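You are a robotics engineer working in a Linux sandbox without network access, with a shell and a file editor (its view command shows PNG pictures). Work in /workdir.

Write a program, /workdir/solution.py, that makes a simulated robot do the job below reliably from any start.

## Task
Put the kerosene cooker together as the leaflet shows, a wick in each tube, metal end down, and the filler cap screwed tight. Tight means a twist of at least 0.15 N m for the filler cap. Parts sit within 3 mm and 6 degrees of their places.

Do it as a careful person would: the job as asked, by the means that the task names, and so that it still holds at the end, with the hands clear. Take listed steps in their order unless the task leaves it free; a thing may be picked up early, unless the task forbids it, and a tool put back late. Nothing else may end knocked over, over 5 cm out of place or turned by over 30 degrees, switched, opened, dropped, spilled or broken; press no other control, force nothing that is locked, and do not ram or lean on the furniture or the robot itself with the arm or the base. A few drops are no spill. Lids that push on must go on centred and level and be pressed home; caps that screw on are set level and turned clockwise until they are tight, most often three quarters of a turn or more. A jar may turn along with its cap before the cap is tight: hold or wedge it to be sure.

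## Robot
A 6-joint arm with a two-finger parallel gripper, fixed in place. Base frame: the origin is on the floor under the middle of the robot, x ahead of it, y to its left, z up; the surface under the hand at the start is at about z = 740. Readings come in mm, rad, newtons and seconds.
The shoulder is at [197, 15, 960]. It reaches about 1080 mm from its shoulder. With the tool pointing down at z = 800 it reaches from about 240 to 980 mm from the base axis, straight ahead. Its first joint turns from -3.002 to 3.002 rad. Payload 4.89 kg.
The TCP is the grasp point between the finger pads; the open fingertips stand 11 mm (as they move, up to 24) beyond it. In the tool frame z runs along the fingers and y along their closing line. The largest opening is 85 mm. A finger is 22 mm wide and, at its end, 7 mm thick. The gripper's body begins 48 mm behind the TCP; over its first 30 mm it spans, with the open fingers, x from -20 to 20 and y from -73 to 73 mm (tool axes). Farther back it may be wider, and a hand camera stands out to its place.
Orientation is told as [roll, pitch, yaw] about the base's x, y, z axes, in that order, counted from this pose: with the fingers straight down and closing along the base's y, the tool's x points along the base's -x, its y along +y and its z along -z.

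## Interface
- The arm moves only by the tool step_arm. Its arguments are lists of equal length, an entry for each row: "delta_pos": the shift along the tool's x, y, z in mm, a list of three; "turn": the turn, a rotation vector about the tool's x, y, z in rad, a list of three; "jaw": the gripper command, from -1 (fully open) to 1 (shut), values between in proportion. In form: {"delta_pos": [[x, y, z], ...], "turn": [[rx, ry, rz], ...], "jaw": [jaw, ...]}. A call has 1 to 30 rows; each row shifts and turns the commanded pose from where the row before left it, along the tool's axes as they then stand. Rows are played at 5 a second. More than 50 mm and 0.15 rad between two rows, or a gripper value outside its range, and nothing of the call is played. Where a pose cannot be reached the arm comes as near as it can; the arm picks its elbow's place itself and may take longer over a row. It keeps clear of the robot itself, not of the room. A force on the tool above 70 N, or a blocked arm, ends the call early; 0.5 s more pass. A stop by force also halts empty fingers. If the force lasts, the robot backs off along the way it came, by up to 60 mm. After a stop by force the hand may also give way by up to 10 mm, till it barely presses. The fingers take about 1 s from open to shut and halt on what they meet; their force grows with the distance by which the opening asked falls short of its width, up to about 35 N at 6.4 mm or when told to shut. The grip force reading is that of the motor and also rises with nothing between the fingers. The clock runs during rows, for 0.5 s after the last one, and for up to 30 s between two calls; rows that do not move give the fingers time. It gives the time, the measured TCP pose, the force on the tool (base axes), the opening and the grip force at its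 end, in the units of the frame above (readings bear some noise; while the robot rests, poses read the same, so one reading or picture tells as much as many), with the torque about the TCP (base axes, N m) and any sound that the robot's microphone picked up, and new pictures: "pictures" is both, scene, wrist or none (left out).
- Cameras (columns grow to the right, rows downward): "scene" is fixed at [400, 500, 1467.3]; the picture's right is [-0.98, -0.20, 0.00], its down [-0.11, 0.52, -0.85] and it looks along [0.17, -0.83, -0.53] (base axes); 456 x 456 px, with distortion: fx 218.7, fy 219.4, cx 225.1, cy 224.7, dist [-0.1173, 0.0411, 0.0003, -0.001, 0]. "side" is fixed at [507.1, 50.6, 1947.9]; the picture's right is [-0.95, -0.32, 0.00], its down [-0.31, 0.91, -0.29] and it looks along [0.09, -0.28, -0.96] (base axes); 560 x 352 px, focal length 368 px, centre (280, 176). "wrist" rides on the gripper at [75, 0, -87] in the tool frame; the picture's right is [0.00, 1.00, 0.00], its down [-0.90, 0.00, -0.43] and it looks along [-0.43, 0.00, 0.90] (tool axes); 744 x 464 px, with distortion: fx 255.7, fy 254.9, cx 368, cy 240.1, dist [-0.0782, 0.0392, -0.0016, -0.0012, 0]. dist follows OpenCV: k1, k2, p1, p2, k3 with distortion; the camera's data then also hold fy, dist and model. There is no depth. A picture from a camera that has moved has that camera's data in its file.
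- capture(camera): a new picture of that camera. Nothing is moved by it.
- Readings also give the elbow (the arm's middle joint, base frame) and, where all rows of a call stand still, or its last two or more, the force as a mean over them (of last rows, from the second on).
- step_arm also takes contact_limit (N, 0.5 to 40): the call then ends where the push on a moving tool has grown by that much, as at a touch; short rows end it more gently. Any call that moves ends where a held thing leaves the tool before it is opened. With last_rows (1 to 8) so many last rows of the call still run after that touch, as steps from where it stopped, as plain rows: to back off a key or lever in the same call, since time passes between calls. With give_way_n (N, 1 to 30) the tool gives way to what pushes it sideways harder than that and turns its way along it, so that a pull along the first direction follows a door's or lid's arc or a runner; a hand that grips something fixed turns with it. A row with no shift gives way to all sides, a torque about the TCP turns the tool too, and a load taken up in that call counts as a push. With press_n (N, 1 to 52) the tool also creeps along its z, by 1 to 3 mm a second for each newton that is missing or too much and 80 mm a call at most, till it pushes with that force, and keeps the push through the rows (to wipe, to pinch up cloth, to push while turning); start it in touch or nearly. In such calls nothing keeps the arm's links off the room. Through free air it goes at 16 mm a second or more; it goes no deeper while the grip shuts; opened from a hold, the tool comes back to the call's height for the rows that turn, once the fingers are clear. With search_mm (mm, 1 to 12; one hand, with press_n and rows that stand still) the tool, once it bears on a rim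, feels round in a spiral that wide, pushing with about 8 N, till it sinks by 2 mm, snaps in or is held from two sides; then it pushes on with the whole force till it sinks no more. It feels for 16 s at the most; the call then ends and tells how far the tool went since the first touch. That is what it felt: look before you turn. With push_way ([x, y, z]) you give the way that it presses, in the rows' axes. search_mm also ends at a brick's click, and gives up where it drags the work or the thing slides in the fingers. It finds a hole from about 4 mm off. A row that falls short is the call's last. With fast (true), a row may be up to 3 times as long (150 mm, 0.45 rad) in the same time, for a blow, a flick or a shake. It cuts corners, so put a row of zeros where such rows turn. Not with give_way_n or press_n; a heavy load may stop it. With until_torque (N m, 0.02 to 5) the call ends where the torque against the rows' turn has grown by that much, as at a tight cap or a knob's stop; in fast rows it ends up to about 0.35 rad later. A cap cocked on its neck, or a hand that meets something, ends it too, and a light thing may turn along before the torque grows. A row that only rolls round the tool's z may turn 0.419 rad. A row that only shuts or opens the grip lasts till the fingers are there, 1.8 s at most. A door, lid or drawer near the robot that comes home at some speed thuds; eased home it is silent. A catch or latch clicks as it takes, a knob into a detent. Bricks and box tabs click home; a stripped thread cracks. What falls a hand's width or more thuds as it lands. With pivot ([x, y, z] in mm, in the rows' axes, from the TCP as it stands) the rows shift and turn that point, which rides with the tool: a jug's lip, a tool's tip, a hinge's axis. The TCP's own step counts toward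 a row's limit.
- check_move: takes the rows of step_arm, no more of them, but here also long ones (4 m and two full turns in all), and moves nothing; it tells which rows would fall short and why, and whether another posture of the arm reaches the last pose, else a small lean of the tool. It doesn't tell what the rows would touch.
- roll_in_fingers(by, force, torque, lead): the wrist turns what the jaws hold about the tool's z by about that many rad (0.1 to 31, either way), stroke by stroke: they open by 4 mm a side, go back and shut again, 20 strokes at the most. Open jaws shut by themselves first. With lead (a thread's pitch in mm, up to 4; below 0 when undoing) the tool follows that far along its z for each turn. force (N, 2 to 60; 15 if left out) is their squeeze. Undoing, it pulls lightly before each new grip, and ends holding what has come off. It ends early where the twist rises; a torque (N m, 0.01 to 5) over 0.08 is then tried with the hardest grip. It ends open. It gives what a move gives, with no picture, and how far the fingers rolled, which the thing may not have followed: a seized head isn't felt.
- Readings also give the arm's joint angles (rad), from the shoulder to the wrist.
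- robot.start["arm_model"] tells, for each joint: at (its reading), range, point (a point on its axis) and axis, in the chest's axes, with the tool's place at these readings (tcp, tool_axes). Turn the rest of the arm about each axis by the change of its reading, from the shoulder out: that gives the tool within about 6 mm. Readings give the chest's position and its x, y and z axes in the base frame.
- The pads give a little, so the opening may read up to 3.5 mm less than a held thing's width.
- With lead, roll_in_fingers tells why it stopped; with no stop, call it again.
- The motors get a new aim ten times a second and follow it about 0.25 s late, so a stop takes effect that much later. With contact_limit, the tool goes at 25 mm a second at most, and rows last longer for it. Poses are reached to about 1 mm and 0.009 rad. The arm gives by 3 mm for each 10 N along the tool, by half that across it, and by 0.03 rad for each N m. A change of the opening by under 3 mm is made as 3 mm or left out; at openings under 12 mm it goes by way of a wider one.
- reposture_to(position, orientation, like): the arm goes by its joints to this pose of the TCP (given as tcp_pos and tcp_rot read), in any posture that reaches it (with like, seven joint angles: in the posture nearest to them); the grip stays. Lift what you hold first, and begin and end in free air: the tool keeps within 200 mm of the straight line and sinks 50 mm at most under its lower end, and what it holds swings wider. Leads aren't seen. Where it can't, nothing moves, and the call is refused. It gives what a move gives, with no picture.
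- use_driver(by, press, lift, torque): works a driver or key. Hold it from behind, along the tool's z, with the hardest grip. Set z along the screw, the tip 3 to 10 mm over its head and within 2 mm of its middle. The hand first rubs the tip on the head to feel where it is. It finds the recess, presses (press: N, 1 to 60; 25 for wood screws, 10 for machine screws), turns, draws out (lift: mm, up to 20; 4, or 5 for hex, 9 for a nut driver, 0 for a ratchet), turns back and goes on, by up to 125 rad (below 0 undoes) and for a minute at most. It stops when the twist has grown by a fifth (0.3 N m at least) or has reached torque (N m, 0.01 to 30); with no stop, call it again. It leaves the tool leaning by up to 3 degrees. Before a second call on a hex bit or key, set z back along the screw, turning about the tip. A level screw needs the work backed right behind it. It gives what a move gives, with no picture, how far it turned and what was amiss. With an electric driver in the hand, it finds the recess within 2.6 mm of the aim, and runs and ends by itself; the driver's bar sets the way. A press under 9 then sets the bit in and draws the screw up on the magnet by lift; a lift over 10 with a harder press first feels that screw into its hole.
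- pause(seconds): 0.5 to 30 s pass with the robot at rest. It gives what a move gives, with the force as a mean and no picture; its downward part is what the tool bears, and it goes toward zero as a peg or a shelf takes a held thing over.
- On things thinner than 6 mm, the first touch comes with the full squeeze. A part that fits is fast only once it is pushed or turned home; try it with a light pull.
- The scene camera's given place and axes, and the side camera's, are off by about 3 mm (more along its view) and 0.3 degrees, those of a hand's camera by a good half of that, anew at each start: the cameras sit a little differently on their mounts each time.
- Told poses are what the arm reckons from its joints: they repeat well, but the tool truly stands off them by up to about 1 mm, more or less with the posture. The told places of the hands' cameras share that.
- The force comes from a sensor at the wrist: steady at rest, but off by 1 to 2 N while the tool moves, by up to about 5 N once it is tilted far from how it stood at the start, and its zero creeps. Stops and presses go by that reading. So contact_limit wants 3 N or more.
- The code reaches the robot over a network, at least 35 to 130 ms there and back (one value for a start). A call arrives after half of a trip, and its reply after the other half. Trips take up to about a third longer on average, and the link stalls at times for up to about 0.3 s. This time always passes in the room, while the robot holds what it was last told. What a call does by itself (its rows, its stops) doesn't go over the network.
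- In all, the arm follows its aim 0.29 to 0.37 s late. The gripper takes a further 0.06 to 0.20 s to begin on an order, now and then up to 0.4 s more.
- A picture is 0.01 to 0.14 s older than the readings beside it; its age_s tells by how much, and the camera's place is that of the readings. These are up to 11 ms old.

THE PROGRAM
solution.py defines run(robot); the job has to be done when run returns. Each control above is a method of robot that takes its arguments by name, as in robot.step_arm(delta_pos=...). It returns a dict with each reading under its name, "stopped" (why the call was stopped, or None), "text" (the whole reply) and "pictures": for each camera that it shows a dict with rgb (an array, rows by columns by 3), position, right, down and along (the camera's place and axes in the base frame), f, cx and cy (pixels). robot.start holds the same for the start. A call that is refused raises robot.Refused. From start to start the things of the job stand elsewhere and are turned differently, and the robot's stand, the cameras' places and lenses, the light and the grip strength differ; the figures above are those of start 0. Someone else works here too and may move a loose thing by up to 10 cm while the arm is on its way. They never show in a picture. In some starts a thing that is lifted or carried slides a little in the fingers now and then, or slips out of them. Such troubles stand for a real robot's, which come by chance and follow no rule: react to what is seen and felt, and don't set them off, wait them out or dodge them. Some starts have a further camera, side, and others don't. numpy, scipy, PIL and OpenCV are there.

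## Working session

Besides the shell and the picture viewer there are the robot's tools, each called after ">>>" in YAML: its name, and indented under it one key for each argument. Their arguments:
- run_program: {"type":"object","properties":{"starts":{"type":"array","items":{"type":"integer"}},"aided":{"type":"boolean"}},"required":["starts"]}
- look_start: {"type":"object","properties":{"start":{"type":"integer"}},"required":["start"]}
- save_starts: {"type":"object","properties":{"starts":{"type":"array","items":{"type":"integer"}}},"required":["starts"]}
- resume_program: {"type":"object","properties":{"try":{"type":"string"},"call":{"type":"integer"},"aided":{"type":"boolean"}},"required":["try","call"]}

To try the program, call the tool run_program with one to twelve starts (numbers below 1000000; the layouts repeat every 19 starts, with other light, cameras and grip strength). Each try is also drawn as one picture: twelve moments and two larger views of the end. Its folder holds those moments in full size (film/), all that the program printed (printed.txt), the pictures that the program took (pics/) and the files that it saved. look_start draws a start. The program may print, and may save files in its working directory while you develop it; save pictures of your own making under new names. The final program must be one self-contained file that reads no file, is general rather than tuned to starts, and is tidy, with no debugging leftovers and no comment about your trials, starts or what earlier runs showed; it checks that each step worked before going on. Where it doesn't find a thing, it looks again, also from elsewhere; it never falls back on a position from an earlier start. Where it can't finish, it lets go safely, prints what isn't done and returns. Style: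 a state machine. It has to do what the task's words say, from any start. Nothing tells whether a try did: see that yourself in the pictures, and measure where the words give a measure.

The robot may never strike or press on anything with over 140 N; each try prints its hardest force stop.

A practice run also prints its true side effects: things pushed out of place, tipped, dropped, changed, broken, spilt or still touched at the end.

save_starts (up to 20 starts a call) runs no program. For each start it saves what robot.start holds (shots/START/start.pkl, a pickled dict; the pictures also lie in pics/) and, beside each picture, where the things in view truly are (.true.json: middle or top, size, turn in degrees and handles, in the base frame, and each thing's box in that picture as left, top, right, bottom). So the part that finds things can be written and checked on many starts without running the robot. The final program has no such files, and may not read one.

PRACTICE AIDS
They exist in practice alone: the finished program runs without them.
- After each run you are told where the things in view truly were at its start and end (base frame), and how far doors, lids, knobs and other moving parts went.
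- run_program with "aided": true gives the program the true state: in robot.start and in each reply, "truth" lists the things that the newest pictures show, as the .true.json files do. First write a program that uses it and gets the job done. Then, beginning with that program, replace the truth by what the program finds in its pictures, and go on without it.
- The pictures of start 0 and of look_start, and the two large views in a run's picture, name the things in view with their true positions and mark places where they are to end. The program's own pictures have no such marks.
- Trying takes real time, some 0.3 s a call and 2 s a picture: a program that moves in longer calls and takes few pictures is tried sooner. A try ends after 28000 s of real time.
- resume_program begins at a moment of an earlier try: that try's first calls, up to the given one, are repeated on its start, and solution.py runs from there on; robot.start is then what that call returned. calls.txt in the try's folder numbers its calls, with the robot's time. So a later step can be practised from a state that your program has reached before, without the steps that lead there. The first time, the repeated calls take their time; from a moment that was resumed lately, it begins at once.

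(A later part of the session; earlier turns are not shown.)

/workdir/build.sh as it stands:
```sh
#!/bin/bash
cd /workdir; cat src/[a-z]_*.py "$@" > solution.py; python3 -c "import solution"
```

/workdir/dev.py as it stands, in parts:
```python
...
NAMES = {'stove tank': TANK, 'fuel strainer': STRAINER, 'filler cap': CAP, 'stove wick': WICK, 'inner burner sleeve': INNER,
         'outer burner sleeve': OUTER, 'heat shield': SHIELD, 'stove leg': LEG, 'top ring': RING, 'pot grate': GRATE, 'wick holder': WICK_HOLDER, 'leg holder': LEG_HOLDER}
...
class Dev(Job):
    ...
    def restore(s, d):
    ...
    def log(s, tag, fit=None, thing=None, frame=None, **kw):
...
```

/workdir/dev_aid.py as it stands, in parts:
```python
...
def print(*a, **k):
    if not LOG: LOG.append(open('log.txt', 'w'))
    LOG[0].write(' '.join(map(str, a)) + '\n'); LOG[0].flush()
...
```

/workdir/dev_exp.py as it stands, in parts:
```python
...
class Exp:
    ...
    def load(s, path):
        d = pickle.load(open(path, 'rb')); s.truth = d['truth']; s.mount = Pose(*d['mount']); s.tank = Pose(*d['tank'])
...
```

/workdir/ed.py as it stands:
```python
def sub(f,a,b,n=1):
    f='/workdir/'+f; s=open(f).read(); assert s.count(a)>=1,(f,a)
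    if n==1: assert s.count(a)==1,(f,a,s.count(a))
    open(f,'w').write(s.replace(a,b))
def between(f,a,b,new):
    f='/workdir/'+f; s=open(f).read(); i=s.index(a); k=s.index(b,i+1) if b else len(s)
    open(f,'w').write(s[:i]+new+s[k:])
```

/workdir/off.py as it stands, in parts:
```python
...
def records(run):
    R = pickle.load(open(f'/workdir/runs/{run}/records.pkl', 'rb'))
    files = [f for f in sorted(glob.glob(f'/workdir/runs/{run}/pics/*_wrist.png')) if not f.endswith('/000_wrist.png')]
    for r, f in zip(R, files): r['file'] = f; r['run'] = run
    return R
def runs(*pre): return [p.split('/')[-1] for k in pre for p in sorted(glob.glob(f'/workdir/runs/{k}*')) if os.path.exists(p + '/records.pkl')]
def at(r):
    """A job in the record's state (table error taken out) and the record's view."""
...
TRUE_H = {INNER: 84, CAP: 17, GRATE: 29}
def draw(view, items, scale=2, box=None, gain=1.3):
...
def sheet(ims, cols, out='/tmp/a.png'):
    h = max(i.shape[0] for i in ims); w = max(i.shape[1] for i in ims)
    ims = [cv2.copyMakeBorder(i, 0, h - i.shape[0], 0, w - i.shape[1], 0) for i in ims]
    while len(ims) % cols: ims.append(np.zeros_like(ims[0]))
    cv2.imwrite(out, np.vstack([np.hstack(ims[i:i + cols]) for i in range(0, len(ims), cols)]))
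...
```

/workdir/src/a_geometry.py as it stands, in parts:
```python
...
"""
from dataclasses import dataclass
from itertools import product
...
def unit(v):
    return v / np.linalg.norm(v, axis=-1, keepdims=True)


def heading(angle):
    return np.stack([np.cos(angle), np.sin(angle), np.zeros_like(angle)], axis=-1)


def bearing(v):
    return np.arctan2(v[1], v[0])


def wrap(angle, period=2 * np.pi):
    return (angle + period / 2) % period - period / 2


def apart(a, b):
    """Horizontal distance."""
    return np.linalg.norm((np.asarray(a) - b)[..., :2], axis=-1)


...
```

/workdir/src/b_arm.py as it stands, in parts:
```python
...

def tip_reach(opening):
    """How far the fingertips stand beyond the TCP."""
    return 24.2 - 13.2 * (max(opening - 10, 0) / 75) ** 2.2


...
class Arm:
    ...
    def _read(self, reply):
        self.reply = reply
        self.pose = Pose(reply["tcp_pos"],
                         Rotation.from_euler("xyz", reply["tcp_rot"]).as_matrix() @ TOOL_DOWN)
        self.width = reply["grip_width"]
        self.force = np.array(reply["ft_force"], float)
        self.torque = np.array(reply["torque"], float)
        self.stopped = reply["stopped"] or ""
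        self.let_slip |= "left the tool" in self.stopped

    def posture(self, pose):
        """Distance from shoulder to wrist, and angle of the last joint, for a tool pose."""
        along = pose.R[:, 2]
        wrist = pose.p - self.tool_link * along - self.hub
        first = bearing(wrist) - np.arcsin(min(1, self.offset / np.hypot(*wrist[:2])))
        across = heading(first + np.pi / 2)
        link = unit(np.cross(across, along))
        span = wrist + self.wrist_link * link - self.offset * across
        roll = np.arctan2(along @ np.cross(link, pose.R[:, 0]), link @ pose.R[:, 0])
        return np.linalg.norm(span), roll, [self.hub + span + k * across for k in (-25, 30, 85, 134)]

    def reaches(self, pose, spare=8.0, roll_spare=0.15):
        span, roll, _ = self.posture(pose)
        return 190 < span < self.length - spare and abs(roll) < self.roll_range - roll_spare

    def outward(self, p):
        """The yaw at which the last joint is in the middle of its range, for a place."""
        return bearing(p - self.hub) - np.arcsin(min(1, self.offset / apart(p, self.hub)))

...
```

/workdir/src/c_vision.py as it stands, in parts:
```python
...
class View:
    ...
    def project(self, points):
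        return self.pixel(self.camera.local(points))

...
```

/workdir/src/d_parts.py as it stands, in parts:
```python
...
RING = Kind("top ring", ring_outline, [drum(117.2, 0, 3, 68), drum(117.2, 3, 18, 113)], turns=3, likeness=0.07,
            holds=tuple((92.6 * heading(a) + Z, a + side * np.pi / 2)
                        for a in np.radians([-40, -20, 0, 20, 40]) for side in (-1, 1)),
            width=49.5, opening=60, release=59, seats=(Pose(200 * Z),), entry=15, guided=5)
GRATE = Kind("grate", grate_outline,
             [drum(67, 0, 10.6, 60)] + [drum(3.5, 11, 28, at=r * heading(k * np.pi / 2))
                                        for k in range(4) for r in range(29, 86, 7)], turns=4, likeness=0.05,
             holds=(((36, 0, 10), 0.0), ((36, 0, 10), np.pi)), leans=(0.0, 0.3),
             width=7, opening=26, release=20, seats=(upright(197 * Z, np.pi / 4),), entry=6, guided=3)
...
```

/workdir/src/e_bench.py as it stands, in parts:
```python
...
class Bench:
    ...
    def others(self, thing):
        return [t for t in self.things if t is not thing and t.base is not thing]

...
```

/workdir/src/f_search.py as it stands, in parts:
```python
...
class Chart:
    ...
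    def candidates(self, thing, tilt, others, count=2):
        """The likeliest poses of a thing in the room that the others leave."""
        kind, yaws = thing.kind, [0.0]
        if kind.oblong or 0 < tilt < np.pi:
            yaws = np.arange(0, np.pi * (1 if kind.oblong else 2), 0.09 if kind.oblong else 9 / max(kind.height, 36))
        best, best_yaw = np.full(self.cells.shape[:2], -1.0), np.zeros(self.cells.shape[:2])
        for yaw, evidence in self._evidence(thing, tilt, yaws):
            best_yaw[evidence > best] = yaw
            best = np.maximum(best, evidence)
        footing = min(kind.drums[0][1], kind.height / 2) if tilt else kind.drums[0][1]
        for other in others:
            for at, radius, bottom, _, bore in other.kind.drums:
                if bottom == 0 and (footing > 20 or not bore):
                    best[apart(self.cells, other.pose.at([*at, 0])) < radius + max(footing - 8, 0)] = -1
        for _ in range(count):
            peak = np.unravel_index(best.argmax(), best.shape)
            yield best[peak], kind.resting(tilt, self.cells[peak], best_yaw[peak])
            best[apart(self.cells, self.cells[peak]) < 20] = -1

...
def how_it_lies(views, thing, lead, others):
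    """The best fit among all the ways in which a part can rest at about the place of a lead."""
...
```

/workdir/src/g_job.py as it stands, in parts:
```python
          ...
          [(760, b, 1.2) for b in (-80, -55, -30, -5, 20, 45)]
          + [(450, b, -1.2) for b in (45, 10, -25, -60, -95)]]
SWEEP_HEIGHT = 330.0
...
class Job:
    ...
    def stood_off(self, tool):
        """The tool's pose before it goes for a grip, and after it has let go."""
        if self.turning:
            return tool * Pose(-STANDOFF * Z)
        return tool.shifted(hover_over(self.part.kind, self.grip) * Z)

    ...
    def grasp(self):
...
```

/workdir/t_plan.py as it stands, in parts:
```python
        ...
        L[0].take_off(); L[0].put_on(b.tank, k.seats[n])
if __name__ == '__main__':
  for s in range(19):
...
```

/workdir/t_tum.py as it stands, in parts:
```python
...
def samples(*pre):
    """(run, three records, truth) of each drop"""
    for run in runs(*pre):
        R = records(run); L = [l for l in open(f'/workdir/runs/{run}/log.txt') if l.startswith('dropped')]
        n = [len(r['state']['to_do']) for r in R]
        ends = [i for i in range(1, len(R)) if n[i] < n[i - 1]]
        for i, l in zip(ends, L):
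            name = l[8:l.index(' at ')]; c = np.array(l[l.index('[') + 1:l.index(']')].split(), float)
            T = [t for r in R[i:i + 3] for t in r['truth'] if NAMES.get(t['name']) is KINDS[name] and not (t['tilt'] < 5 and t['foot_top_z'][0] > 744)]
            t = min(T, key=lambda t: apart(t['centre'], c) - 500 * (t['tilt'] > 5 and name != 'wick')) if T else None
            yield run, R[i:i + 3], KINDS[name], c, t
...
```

>>> resume_program:
  try: "017_start80"
  call: 112

```text
start 80: the program ran to its end; ended at 314 s after 169 calls; force stops 0; side effects: none; picture: runs/019_start80/film.png
truly, at the start (base frame, mm): stove tank middle [782.0, -273.0, 791.0], turned -152.0 degrees; stove wick middle [865.0, 114.0, 777.0], turned -128.0 degrees; stove wick middle [844.0, 88.0, 777.0], turned -128.0 degrees; stove wick middle [823.0, 61.0, 777.0], turned -128.0 degrees; stove wick middle [802.0, 34.0, 777.0], turned -128.0 degrees; stove wick middle [780.0, 8.0, 777.0], turned -128.0 degrees; stove wick middle [759.0, -19.0, 777.0], turned -128.0 degrees; inner burner sleeve middle [553.0, -206.0, 782.0], turned -46.0 degrees; outer burner sleeve middle [485.0, -305.0, 780.0], turned -126.0 degrees; heat shield middle [425.0, -482.0, 785.0], turned 81.0 degrees; stove leg middle [1014.0, 179.0, 828.0], turned -150.0 degrees; stove leg middle [975.0, 156.0, 828.0], turned -150.0 degrees; stove leg middle [936.0, 133.0, 828.0], turned -150.0 degrees; top ring middle [1062.0, -36.0, 749.0], turned -129.0 degrees; pot grate middle [595.0, -622.0, 754.0], turned -152.0 degrees; fuel strainer middle [599.0, -136.0, 754.0], turned 26.0 degrees
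truly, at the end (base frame, mm): stove tank middle [782.0, -273.0, 791.0], turned -152.0 degrees; stove wick middle [865.0, 114.0, 777.0], turned -128.0 degrees; stove wick middle [844.0, 88.0, 777.0], turned -128.0 degrees; stove wick middle [823.0, 61.0, 777.0], turned -128.0 degrees; stove wick middle [802.0, 34.0, 777.0], turned -128.0 degrees; stove wick middle [780.0, 8.0, 777.0], turned -128.0 degrees; stove wick middle [759.0, -19.0, 777.0], turned -128.0 degrees; inner burner sleeve middle [553.0, -206.0, 782.0], turned -46.0 degrees; outer burner sleeve middle [485.0, -305.0, 780.0], turned -126.0 degrees; heat shield middle [425.0, -482.0, 785.0], turned 81.0 degrees; stove leg middle [1014.0, 179.0, 828.0], turned -150.0 degrees; stove leg middle [975.0, 156.0, 828.0], turned -150.0 degrees; stove leg middle [936.0, 133.0, 828.0], turned -150.0 degrees; top ring middle [1062.0, -36.0, 749.0], turned -129.0 degrees; pot grate middle [595.0, -622.0, 754.0], turned -152.0 degrees; fuel strainer middle [596.0, -307.0, 751.0], turned 163.0 degrees
y | ok | ok | ok | ok | ok | 290 s415 robot's body
z 1070 lean 0.62 roll 2.8: | 650 s641 robot's body | 310 s477 robot's body | ok | ok | ok | ok | ok
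z 900 lean 0 roll 0.0: | 650 s641 robot's body | ok | ok | ok | ok | ok | ok
z 900 lean 0 roll 1.5: | 650 s641 robot's body | ok | ok | ok | ok | ok | ok
z 900 lean 0 roll -1.5: | 650 s641 robot's body | ok | ok | ok | ok | ok | ok
z 900 lean 0.62 roll 0.0: | 650 s641 robot's body | 370 s146 robot's body | 370 s146 robot's body | 370 s146 robot's body | 370 s146 robot's body | 370 s146 robot's body | 370 s146 robot's body
z 900 lean -0.9 roll 3.1: | 650 s641 robot's body | 330 s137 robot's body | 330 s137 robot's body | 330 s137 robot's body | 330 s137 robot's body | 330 s137 robot's body | 330 s137 robot's body
z 900 lean 0.62 roll 1.5: | 650 s641 robot's body | 450 s338 robot's body | 270 s195 robot's body | 270 s195 robot's body | 270 s195 robot's body | 270 s195 robot's body | 270 s195 robot's body
z 900 lean 0.62 roll -1.5: | 650 s641 robot's body | ok | ok | ok | ok | ok | ok
z 900 lean 0.62 roll 2.8: | 650 s641 robot's body | 290 s345 robot's body | ok | ok | ok | ok | ok
z 790 lean 0 roll 0.0: | 650 s641 robot's body | 250 s132 robot's body | 250 s132 robot's body | 250 s132 robot's body | 250 s132 robot's body | 250 s132 robot's body | 250 s132 robot's body
z 790 lean 0 roll 1.5: | 650 s641 robot's body | 250 s132 robot's body | 250 s132 robot's body | 250 s132 robot's body | 250 s132 robot's body | 250 s132 robot's body | 250 s132 robot's body
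z 790 lean 0 roll -1.5: | 650 s641 robot's body | 250 s132 robot's body | 250 s132 robot's body | 250 s132 robot's body | 250 s132 robot's body | 250 s132 robot's body | 250 s132 robot's body
z 790 lean 0.62 roll 0.0: | 650 s641 robot's body | 370 s127 robot's body | 370 s127 robot's body | 370 s127 robot's body | 370 s127 robot's body | 370 s127 robot's body | 370 s127 robot's body
z 790 lean -0.9 roll 3.1: | 650 s641 robot's body | 350 s171 robot's body | 350 s171 robot's body | 350 s171 robot's body | 350 s171 robot's body | 350 s171 robot's body | 350 s171 robot's body
z 790 lean 0.62 roll 1.5: | 650 s641 robot's body | 470 s324 robot's body | 290 s129 robot's body | 290 s129 robot's body | 290 s129 robot's body | 290 s129 robot's body | 290 s129 robot's body
z 790 lean 0.62 roll -1.5: | 650 s641 robot's body | 250 s225 robot's body | ok | ok | ok | ok | ok
z 790 lean 0.62 roll 2.8: | 650 s641 robot's body | 290 s297 robot's body | ok | ok | ok | ok | ok
```

```bash
cd /workdir; sed -n 272,281p runs/017_start81/calls.txt; cat > t_x.py <<'E'
from off import *
R = records('017_start81')
for r in R:
    if 270 < r['n'] < 282:
        j, v = at(r); print(r['n'], r['by'], j.arm.pose.p, j.arm.pose.R[:, 2], np.degrees(j.arm.pose.yaw).round(), np.round(j.arm.posture(j.arm.pose)[:2], 2))
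        if r['by'] == 'locate':
            g = j.part.pose * j.grip; print(g.p, g.R[:, 2], np.round(j.arm.posture(g)[:2], 2), j.stood_off(g).p, j.arm.posture(g)[2])
E
python3 t_x.py; cat > /tmp/d.py <<'E'


def run(robot):
    R = pickle.load(open('/workdir/runs/017_start81/records.pkl', 'rb'))
    j = Dev(robot); a = j.arm; j.restore([r for r in R if r['n'] == 277][0]['state'])
    _read = a._read
    def rd(r):
        _read(r); print(r['text'][:600].replace('\n', ' | '))
    a._read = rd
    a.opening = 52
    j.grasp()
E
./build.sh dev.py /tmp/d.py
```

```text
272 776.0 s step_arm
273 783.3 s step_arm
274 783.4 s capture
275 793.3 s step_arm
276 800.6 s step_arm
277 800.7 s capture
278 801.9 s step_arm
279 805.0 s step_arm
280 806.1 s step_arm
281 807.4 s step_arm
271 look_from [ 440.5 -329.6  882.8] [ 0.  0. -1.] 122.0 [419.2   0. ]
274 look_from [ 440.5 -329.6  808.1] [ 0.  0. -1.] -152.0 [395.8  -1.5]
277 locate [ 462.9 -303.1  810.7] [-0.4 -0.4 -0.8] 49.0 [420.4   1.7]
[ 422.  -360.3  766.6] [-0.4 -0.4 -0.8] [413.2   1.6] [ 440.5 -341.8  803.3] [array([ 339. , -305.4,  964.7]), array([ 377.3, -265.9,  964.7]), array([ 415.6, -226.4,  964.7]), array([ 449.7, -191.3,  964.7])]
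```

>>> resume_program:
  try: "017_start81"
  call: 276

```text
start 81: the program ran to its end; ended at 808 s after 4 calls; force stops 0; side effects: ks cap is still touched; picture: runs/020_start81/film.png
truly, at the start (base frame, mm): stove tank middle [710.0, -202.0, 791.0], turned -139.0 degrees; stove wick middle [746.0, 82.0, 777.0], turned -132.0 degrees; stove wick middle [723.0, 57.0, 777.0], turned -132.0 degrees; stove wick middle [700.0, 32.0, 777.0], turned -132.0 degrees; stove wick middle [677.0, 7.0, 777.0], turned -132.0 degrees; stove wick middle [655.0, -18.0, 777.0], turned -132.0 degrees; inner burner sleeve middle [603.0, -395.0, 782.0], turned -91.0 degrees; outer burner sleeve middle [425.0, -183.0, 780.0], turned -94.0 degrees; heat shield middle [324.0, -411.0, 785.0], turned 173.0 degrees; stove leg middle [929.0, 269.0, 828.0], turned -150.0 degrees; stove leg middle [890.0, 247.0, 828.0], turned -150.0 degrees; stove leg middle [851.0, 225.0, 828.0], turned -150.0 degrees; top ring middle [957.0, 18.0, 749.0], turned -52.0 degrees; pot grate middle [501.0, -560.0, 754.0], turned -73.0 degrees; fuel strainer middle [618.0, -61.0, 754.0], turned -74.0 degrees; filler cap middle [542.0, -306.0, 748.0], turned -110.0 degrees
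truly, at the end (base frame, mm): stove tank middle [710.0, -202.0, 791.0], turned -139.0 degrees; inner burner sleeve middle [603.0, -395.0, 782.0], turned -91.0 degrees; outer burner sleeve middle [425.0, -183.0, 780.0], turned -94.0 degrees; heat shield middle [324.0, -411.0, 785.0], turned 173.0 degrees; stove leg middle [929.0, 269.0, 828.0], turned -150.0 degrees; stove leg middle [890.0, 247.0, 828.0], turned -150.0 degrees; stove leg middle [851.0, 225.0, 828.0], turned -150.0 degrees; top ring middle [957.0, 18.0, 749.0], turned -52.0 degrees; pot grate middle [501.0, -560.0, 754.0], turned -73.0 degrees; fuel strainer middle [645.0, -128.0, 828.0], turned -84.0 degrees; filler cap middle [417.0, -365.0, 772.0], turned -51.0 degrees
time_s: 802.0 | tcp_pos: [440.2, -341.8, 803.0] | tcp_rot: [0.0, -0.618, -2.354] | ft_force: [0.2, 1.3, 1.3] | torque: [-0.15, -0.06, 0.08] | grip_width: 52.3 | grasp_force: 0.1 | joint angles: [-0.721, 0.503, 0.0, 2.058, 2.515, 2.187, 1.648] | elbow: [219.1, -130.1, 1332.1] | joints allow a turn about the tool's z of: [1.396, -4.712] | chest position: [-0.0, 0.1, 960.0] | chest axes: [[1.0, -0.0001, 0.0], [0.0001, 1.0, 0.0], [0.0, 0.0, 1.0]]
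time_s: 805.1 | tcp_pos: [421.5, -359.9, 765.8] | tcp_rot: [0.0, -0.618, -2.354] | ft_force: [0.6, 0.7, 1.6] | torque: [-0.09, -0.05, 0.04] | grip_width: 52.3 | grasp_force: 0.1 | joint angles: [-0.771, 0.586, 0.0, 2.087, 2.665, 2.189, 1.587] | elbow: [234.1, -159.2, 1314.0] | joints allow a turn about the tool's z of: [1.396, -4.538] | chest position: [-0.0, 0.1, 960.0] | chest axes: [[1.0, 0.0, 0.0], [0.0, 1.0, 0.0], [0.0, 0.0, 1.0]]
time_s: 806.6 | tcp_pos: [421.6, -359.9, 765.8] | tcp_rot: [0.0, -0.618, -2.354] | ft_force: [0.6, 0.5, 1.8] | mean force: [0.47, 0.5, 1.92] | torque: [-0.06, -0.05, 0.02] | grip_width: 34.7 | grasp_force: 29.5 | joint angles: [-0.771, 0.586, 0.0, 2.087, 2.665, 2.189, 1.587] | elbow: [234.1, -159.2, 1314.0] | joints allow a turn about the tool's z of: [1.396, -4.538] | chest position: [-0.0, 0.1, 960.0] | chest axes: [[1.0, 0.0, 0.0], [0.0, 1.0, 0.0], [0.0, 0.0, 1.0]]
time_s: 808.1 | tcp_pos: [421.6, -360.1, 789.3] | tcp_rot: [0.0, -0.618, -2.354] | ft_force: [0.3, 0.6, 1.1] | torque: [-0.11, -0.08, 0.04] | grip_width: 34.7 | grasp_force: 30.2 | joint angles: [-0.771, 0.531, 0.0, 2.084, 2.606, 2.189, 1.587] | elbow: [218.8, -145.1, 1327.0] | joints allow a turn about the tool's z of: [1.396, -4.538] | chest position: [-0.0, 0.1, 960.0] | chest axes: [[1.0, 0.0, 0.0], [0.0, 1.0, 0.0], [0.0, 0.0, 1.0]]
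```

```bash
cd /workdir; python3 - <<'E'
from ed import *
sub('src/b_arm.py', """        self.stopped = reply["stopped"] or ""
""", """        self.stopped = reply["stopped"] or next((key for key in reply if "out of reach" in key), "")
""")
between('src/b_arm.py', "    def posture(self", "    def outward", '''    def posture(self, pose):
        """For a tool pose: shoulder to wrist, the last joint's angle, points on the wrist, the first joint's angle."""
        along = pose.R[:, 2]
        wrist = pose.p - self.tool_link * along - self.hub
        first = bearing(wrist) - np.arcsin(min(1, self.offset / np.hypot(*wrist[:2])))
        across = heading(first + np.pi / 2)
        link = unit(np.cross(across, along))
        span = wrist + self.wrist_link * link - self.offset * across
        roll = np.arctan2(along @ np.cross(link, pose.R[:, 0]), link @ pose.R[:, 0])
        return Posture(np.linalg.norm(span), first, roll, [self.hub + span + k * across for k in (-25, 30, 85, 134)])

    def reaches(self, pose, spare=8.0, roll_spare=0.15):
        span, first, roll, _ = self.posture(pose)
        return 250 < span < self.length - spare and abs(first) < 1.8 and abs(roll) < self.roll_range - roll_spare

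''')
sub('src/b_arm.py', '''        """For a tool pose: shoulder to wrist, the last joint's angle, points on the wrist, the first joint's angle."""
''', '')
sub('src/b_arm.py', '''

def tip_reach''', '''
# The distance from shoulder to wrist, the angles of the first and last joint, points on the wrist.
Posture = namedtuple("Posture", "span first roll wrist")


def tip_reach''')
sub('src/a_geometry.py', "from dataclasses import", "from collections import namedtuple\nfrom dataclasses import")
import re
for f in ('b_arm', 'e_bench', 'g_job'):
    p = f'/workdir/src/{f}.py'; s = open(p).read()
    s = re.sub(r'(posture\((?:[^()]|\([^()]*\))*\))\[(\d)\]', lambda m: m.group(1) + {'0': '.span', '1': '.roll', '2': '.wrist'}[m.group(2)], s)
    open(p, 'w').write(s)
sub('src/g_job.py', "[(450, b, -1.2) for b in (45, 10, -25, -60, -95)]", "[(480, b, -1.2) for b in (45, 15, -15, -45, -75)]")
sub('src/f_search.py', "(footing > 20 or not bore)", "(footing > 20 or other.kind not in (RING, GRATE))")
E
grep -n "posture(" src/*.py | cut -c1-150; ./build.sh dev.py
cat > t_ins.py <<'E'
from off import *
from multiprocessing import Pool
def inspections(*pre):
    """(run, records, kind, lead, truth) of each close look"""
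    for run in runs(*pre):
        R = records(run); byn = {r['n']: i for i, r in enumerate(R)}; kind = None
        for l in open(f'/workdir/runs/{run}/log.txt'):
            if ' inspect ' in l:
                i = byn[int(l.split()[0])]; j, _ = at(R[i])
                if j.part: yield run, R[i - 2:i + 1]
def load(R):
    j, _ = at(R[2]); views = [at(r)[1] for r in R]; part = j.part
    T = [t for r in R for t in r['truth'] if NAMES.get(t['name']) is part.kind]
    t = min(T, key=lambda t: apart(t['centre'], part.middle)) if T else None
    near = t is not None and apart(t['centre'], part.middle) < 30
    return j, views, part, t if near else None
def one(k):
    run, R = S[k]; j, views, part, t = load(R)
    if ARGS and part.kind.name[:3] not in ARGS: return None
    if max(apart(v.tool.p, part.middle) for v in views) > 60: return None
    fit = how_it_lies(views, part, part.pose, j.bench.others(part))
    best = {}
    for f in part.fits:
        key = round(np.degrees(f.pose.tilt) / 90) * 90
        if key == 90 and abs(wrap(f.pose.yaw - max((g for g in part.fits if 1 < g.pose.tilt < 2), key=lambda g: g.quality).pose.yaw)) > 2: key = 270
        best[key] = max(best.get(key, 0), f.quality)
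    ims = []
    if t:
        c = np.array(t['centre']); h = max(part.kind.height, 2 * part.kind.radius) * 1.0 + 15
        for v in views:
            u = v.project(c); hh = min(h, 130)
            for items in ([], [(part, fit.pose, j.bench.others(part))]):
                im = draw(v, items, 110 / hh, (u[0] - hh, u[1] - hh, u[0] + hh, u[1] + hh), 1.2)
                if im.size: cv2.putText(im, f"{run[-2:]} {R[2]['n']} {t['tilt']} q{fit.quality:.2f}", (2, 12), 0, .45, (0, 0, 255)); ims.append(im)
    e = '' if not t else f"true {t['tilt']:3d} err {np.array(t['centre']) - fit.pose.at(TRUE_H.get(part.kind, part.kind.height) / 2 * Z)}"
    return f"{part.kind.name[:6]:6s} {run[-2:]} {R[2]['n']:4d} -> {np.degrees(fit.pose.tilt):3.0f} q{fit.quality:.2f} n{fit.count:4d} | " + ' '.join(f'{k}:{q:.2f}' for k, q in sorted(best.items())) + ' | ' + e, ims, (run, None if not t else (tuple(t['centre']), t['tilt']))
if __name__ == '__main__':
    ARGS = sys.argv[2:]; S = list(inspections(*sys.argv[1].split(',')))
    out = sorted((o for o in Pool(2).map(one, range(len(S))) if o), key=lambda o: o[0]); seen = {}; ims = []
    for line, im, key in out:
        seen[key] = seen.get(key, 0) + 1
        if seen[key] <= 2 or (key[1] is None and seen[key] <= 4): print(line)
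        if seen[key] == 1 and len(im) == 6 and len(ims) < 42: ims += im
    if ims: sheet(ims, 6)
E
time python3 t_ins.py 017 str fil
```

```text
src/b_arm.py:71:    def posture(self, pose):
src/b_arm.py:82:        span, first, roll, _ = self.posture(pose)
src/b_arm.py:107:        roll = self.posture(start).roll - self.posture(goal).roll
src/e_bench.py:50:        wrists = np.array([self.arm.posture(tool).wrist for tool in tools])
src/e_bench.py:74:            rolls = np.array([self.arm.posture(tools[k]).roll for k in able])
src/e_bench.py:125:                    costs[k] = (np.maximum(20 - gaps, 0) ** 2).sum() + 6 * self.arm.posture(tools[0]).roll ** 2
src/e_bench.py:151:        tool = min(tools, key=lambda t: abs(self.arm.posture(t).roll + 2.7))
src/e_bench.py:209:            excess = self.arm.posture(tool).span - (self.arm.length - 9)
src/g_job.py:206:        self.log("choose " + kind.name, cost=cost, lean=np.arccos(-self.grip.R[2, 2]), roll=self.arm.posture(self.part.pose * self.gr
src/g_job.py:284:        self.log("carry", cost=min(costs), roll=arm.posture(goal).roll)
filler 81  193 -> 180 q0.36 n 208 | 0:0.34 90:0.10 180:0.36 270:0.09 | true 180 err [-0.5  1.8 -0. ]
filler 81  202 ->  90 q0.05 n 146 | 0:0.07 90:0.05 180:0.03 270:0.02 | 
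filler 81  227 -> 180 q0.39 n 207 | 0:0.31 90:0.11 180:0.39 | true 180 err [-0.4  1.6 -0. ]
filler 81  234 ->  90 q0.31 n 110 | 0:0.20 90:0.31 180:0.16 270:0.31 | 
filler 81  242 ->   0 q0.29 n  77 | 0:0.29 90:0.29 180:0.00 270:0.24 | 
filler 81  371 ->   0 q0.07 n 118 | 0:0.07 90:0.08 180:0.04 270:0.03 | 
filler 83  115 ->   0 q0.11 n 198 | 0:0.11 90:0.10 180:0.07 270:0.03 | true   0 err [ 3.  -3.  -0.5]
filler 83  143 -> 180 q0.05 n 255 | 0:0.09 90:0.06 180:0.06 270:0.04 | true 180 err [-1.  -4.9 -0. ]
filler 83  169 ->   0 q0.06 n 197 | 0:0.06 90:0.04 180:0.05 | true  90 err [24.8 10.1  8.5]
filler 83  195 ->   0 q0.02 n 198 | 0:0.04 90:0.04 180:0.04 270:0.04 | true   0 err [ 2.7 -1.2 -0.5]
filler 86  101 -> 180 q0.72 n 238 | 0:0.49 90:0.20 180:0.72 | true 180 err [-1.5  0.6 -0. ]
filler 86  129 ->  90 q0.70 n 142 | 0:0.15 90:0.70 180:0.11 | true  88 err [-0.6  0.6 -0.2]
filler 86  153 ->   0 q0.73 n 200 | 0:0.75 90:0.13 180:0.34 | true   0 err [-1.8  0.9 -0.5]
strain 80   55 ->  85 q0.27 n 150 | 0:0.14 90:0.27 180:0.07 270:0.10 | true  85 err [-1.7  0.2 -0.8]
strain 80   80 ->  85 q0.27 n  64 | 0:0.14 90:0.27 180:0.13 | 
strain 80   90 ->  85 q0.25 n 150 | 0:0.15 90:0.26 180:0.10 | true  85 err [-1.5  0.2 -0.8]
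strain 81   54 ->  85 q0.30 n 136 | 0:0.18 90:0.30 180:0.09 | true  85 err [  0.4 -22.5  -0.8]
strain 81   63 ->  85 q0.36 n 147 | 0:0.16 90:0.37 180:0.09 | true  85 err [ 0.4  1.8 -0.8]
strain 81  122 ->  85 q0.42 n 146 | 0:0.16 90:0.42 180:0.11 270:0.10 | true  84 err [ 0.3  2.1 -0.8]
strain 81  146 ->   0 q0.75 n 153 | 0:0.75 90:0.10 180:0.07 270:0.10 | true   0 err [0.2 1.8 0.5]
strain 83   54 ->  85 q0.47 n 160 | 0:0.24 90:0.47 180:0.15 270:0.18 | true  85 err [-0.1  0.5 -0.8]
strain 83   79 ->   0 q0.62 n 153 | 0:0.63 90:0.13 180:0.11 | true   0 err [-0.5  0.6  0.5]
strain 86   55 ->   0 q0.83 n 153 | 0:0.83 90:0.13 180:0.12 270:0.13 | true   0 err [-1.5  1.1 -0.5]
real	0m22.374s
user	0m39.333s
sys	0m1.485s
```

View /tmp/a.png

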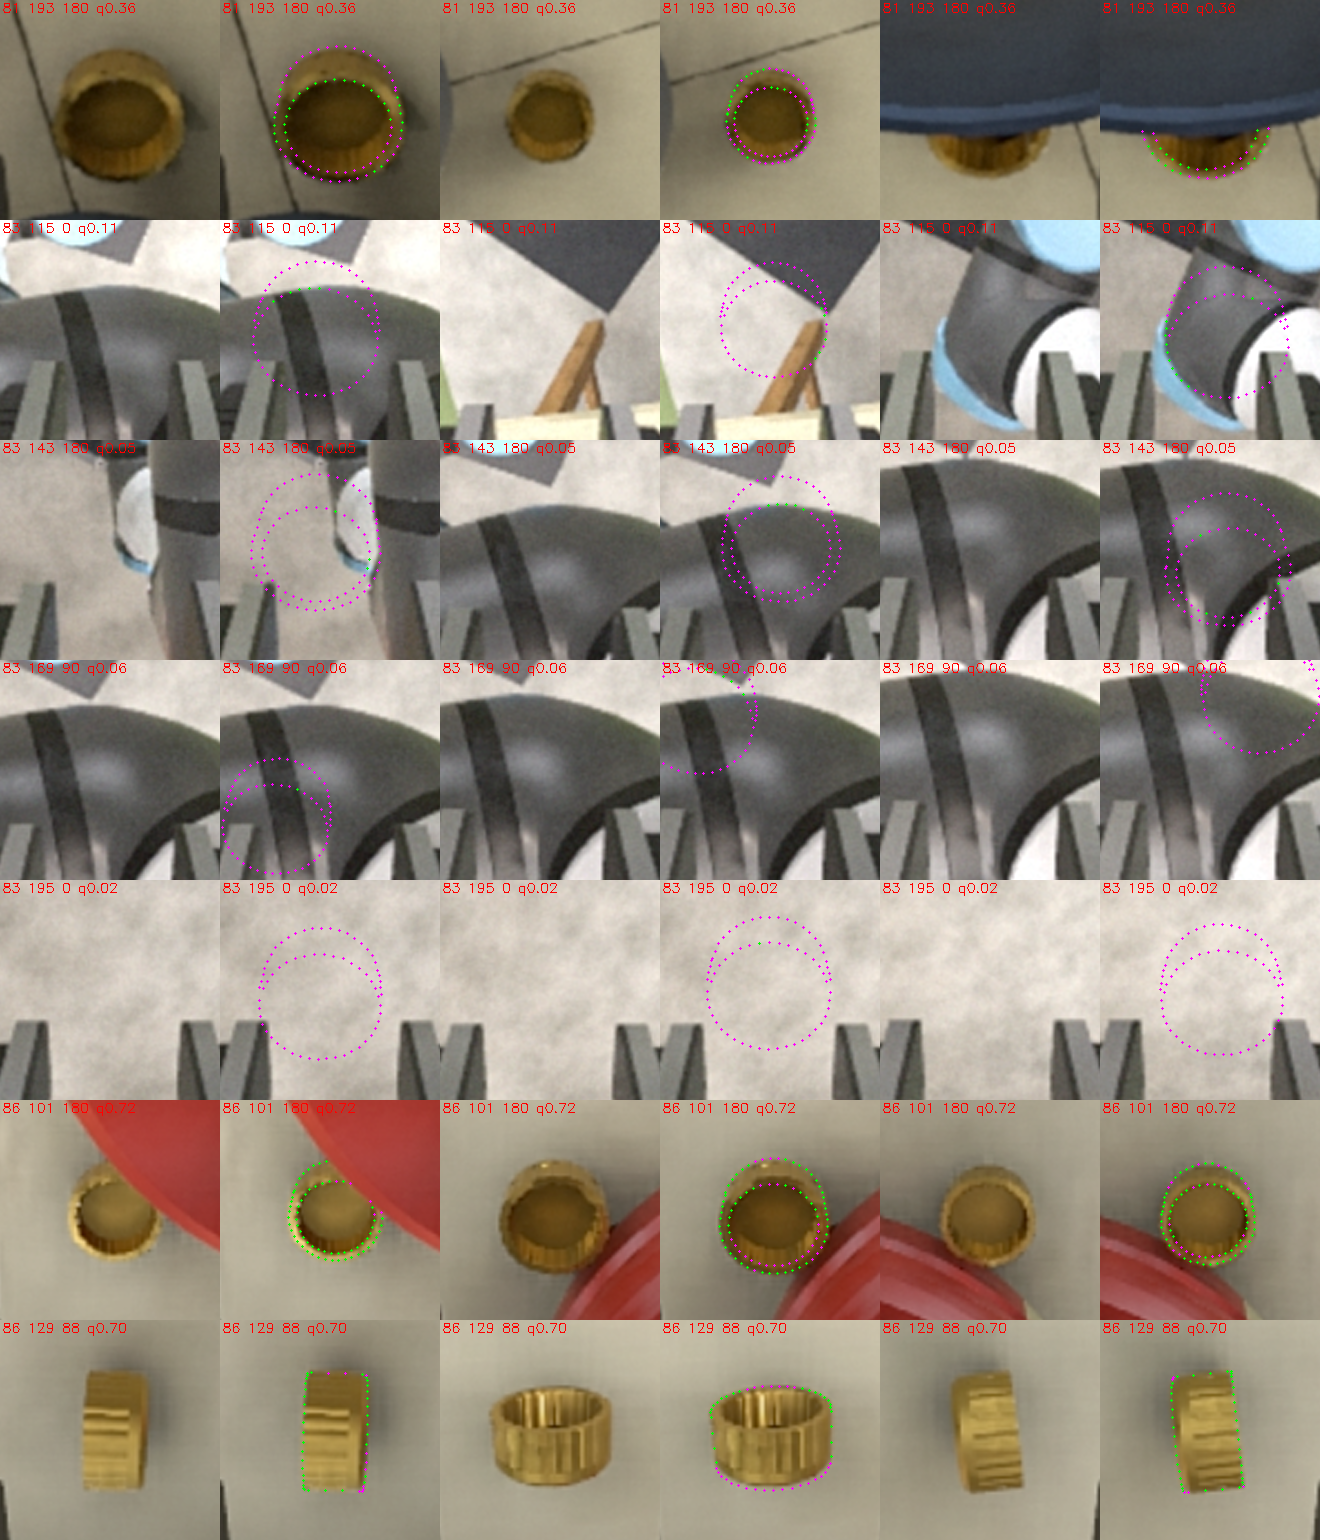

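```bash
cd /workdir; python3 - <<'E'
from ed import *
sub('off.py', "sorted(glob.glob(f'/workdir/runs/{run}/pics/*_wrist.png'))", "sorted(glob.glob(f'/workdir/runs/{run}/pics/*_wrist.png'), key=lambda f: int(f.split('/')[-1].split('_')[0]))")
sub('t_ins.py', "len(ims) < 42", "len(ims) < 36")
E
python3 t_ins.py 017 wic leg; python3 t_ins.py 017 inn out
```

```text
leg    86  828 ->  92 q0.67 n 346 | 0:0.10 90:0.67 270:0.44 | true  92 err [-1.7  0.4  0.6]
wick   80  246 ->  90 q0.42 n 182 | 0:0.17 90:0.42 270:0.35 | true  90 err [-1.5  1.7 -0. ]
wick   80  275 ->  90 q0.52 n 141 | 0:0.12 90:0.52 270:0.43 | true  90 err [-2.1  0.8 -0. ]
wick   80  305 ->   0 q0.58 n 170 | 0:0.58 90:0.07 | true   0 err [-2.1  1.3  0. ]
wick   83  241 ->  90 q0.45 n 158 | 0:0.20 90:0.45 270:0.18 | true  90 err [-12.3  -1.8   0. ]
wick   83  269 ->   1 q0.50 n 170 | 0:0.50 90:0.20 270:0.11 | 
wick   86  201 ->  90 q0.61 n 189 | 0:0.18 90:0.61 270:0.14 | true  90 err [-1.9  0.5  0. ]
wick   86  229 ->   1 q0.59 n 170 | 0:0.59 90:0.05 | true   0 err [-1.4  1.6  0. ]
inner  80  353 ->  90 q0.20 n 358 | 0:0.17 90:0.20 180:0.05 | true  90 err [-2.1  0.6 -0. ]
inner  80  362 ->   0 q0.08 n 210 | 0:0.08 90:0.01 180:0.01 270:0.01 | 
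inner  80  387 ->  90 q0.20 n 358 | 0:0.19 90:0.21 180:0.05 | true  90 err [-2.3  0.5 -0. ]
inner  80  405 ->   0 q0.07 n 197 | 0:0.07 90:0.01 180:0.01 270:0.01 | 
inner  83  340 ->  90 q0.27 n 366 | 0:0.16 90:0.27 180:0.07 270:0.25 | true  90 err [3.1 0.8 0. ]
inner  83  350 ->   0 q0.05 n 210 | 0:0.06 90:0.05 180:0.02 | 
inner  83  359 ->   0 q0.10 n 210 | 0:0.13 90:0.03 180:0.04 270:0.00 | 
inner  83  384 ->  90 q0.28 n 366 | 0:0.15 90:0.28 180:0.09 | true  90 err [-0.7  1.1  0. ]
inner  83  393 ->   0 q0.08 n 210 | 0:0.09 90:0.07 180:0.03 | 
inner  86  276 ->  90 q0.17 n 358 | 0:0.13 90:0.17 180:0.04 | true  90 err [-3.8 -1.8  0. ]
inner  86  286 ->   0 q0.13 n 199 | 0:0.13 90:0.01 180:0.04 270:0.00 | 
inner  86  295 ->   0 q0.19 n 210 | 0:0.19 90:0.19 180:0.05 270:0.14 | true  90 err [-12.4  -5.8 -14. ]
inner  86  378 ->   0 q0.01 n 210 | 0:0.03 90:0.00 180:0.00 270:0.00 | 
```

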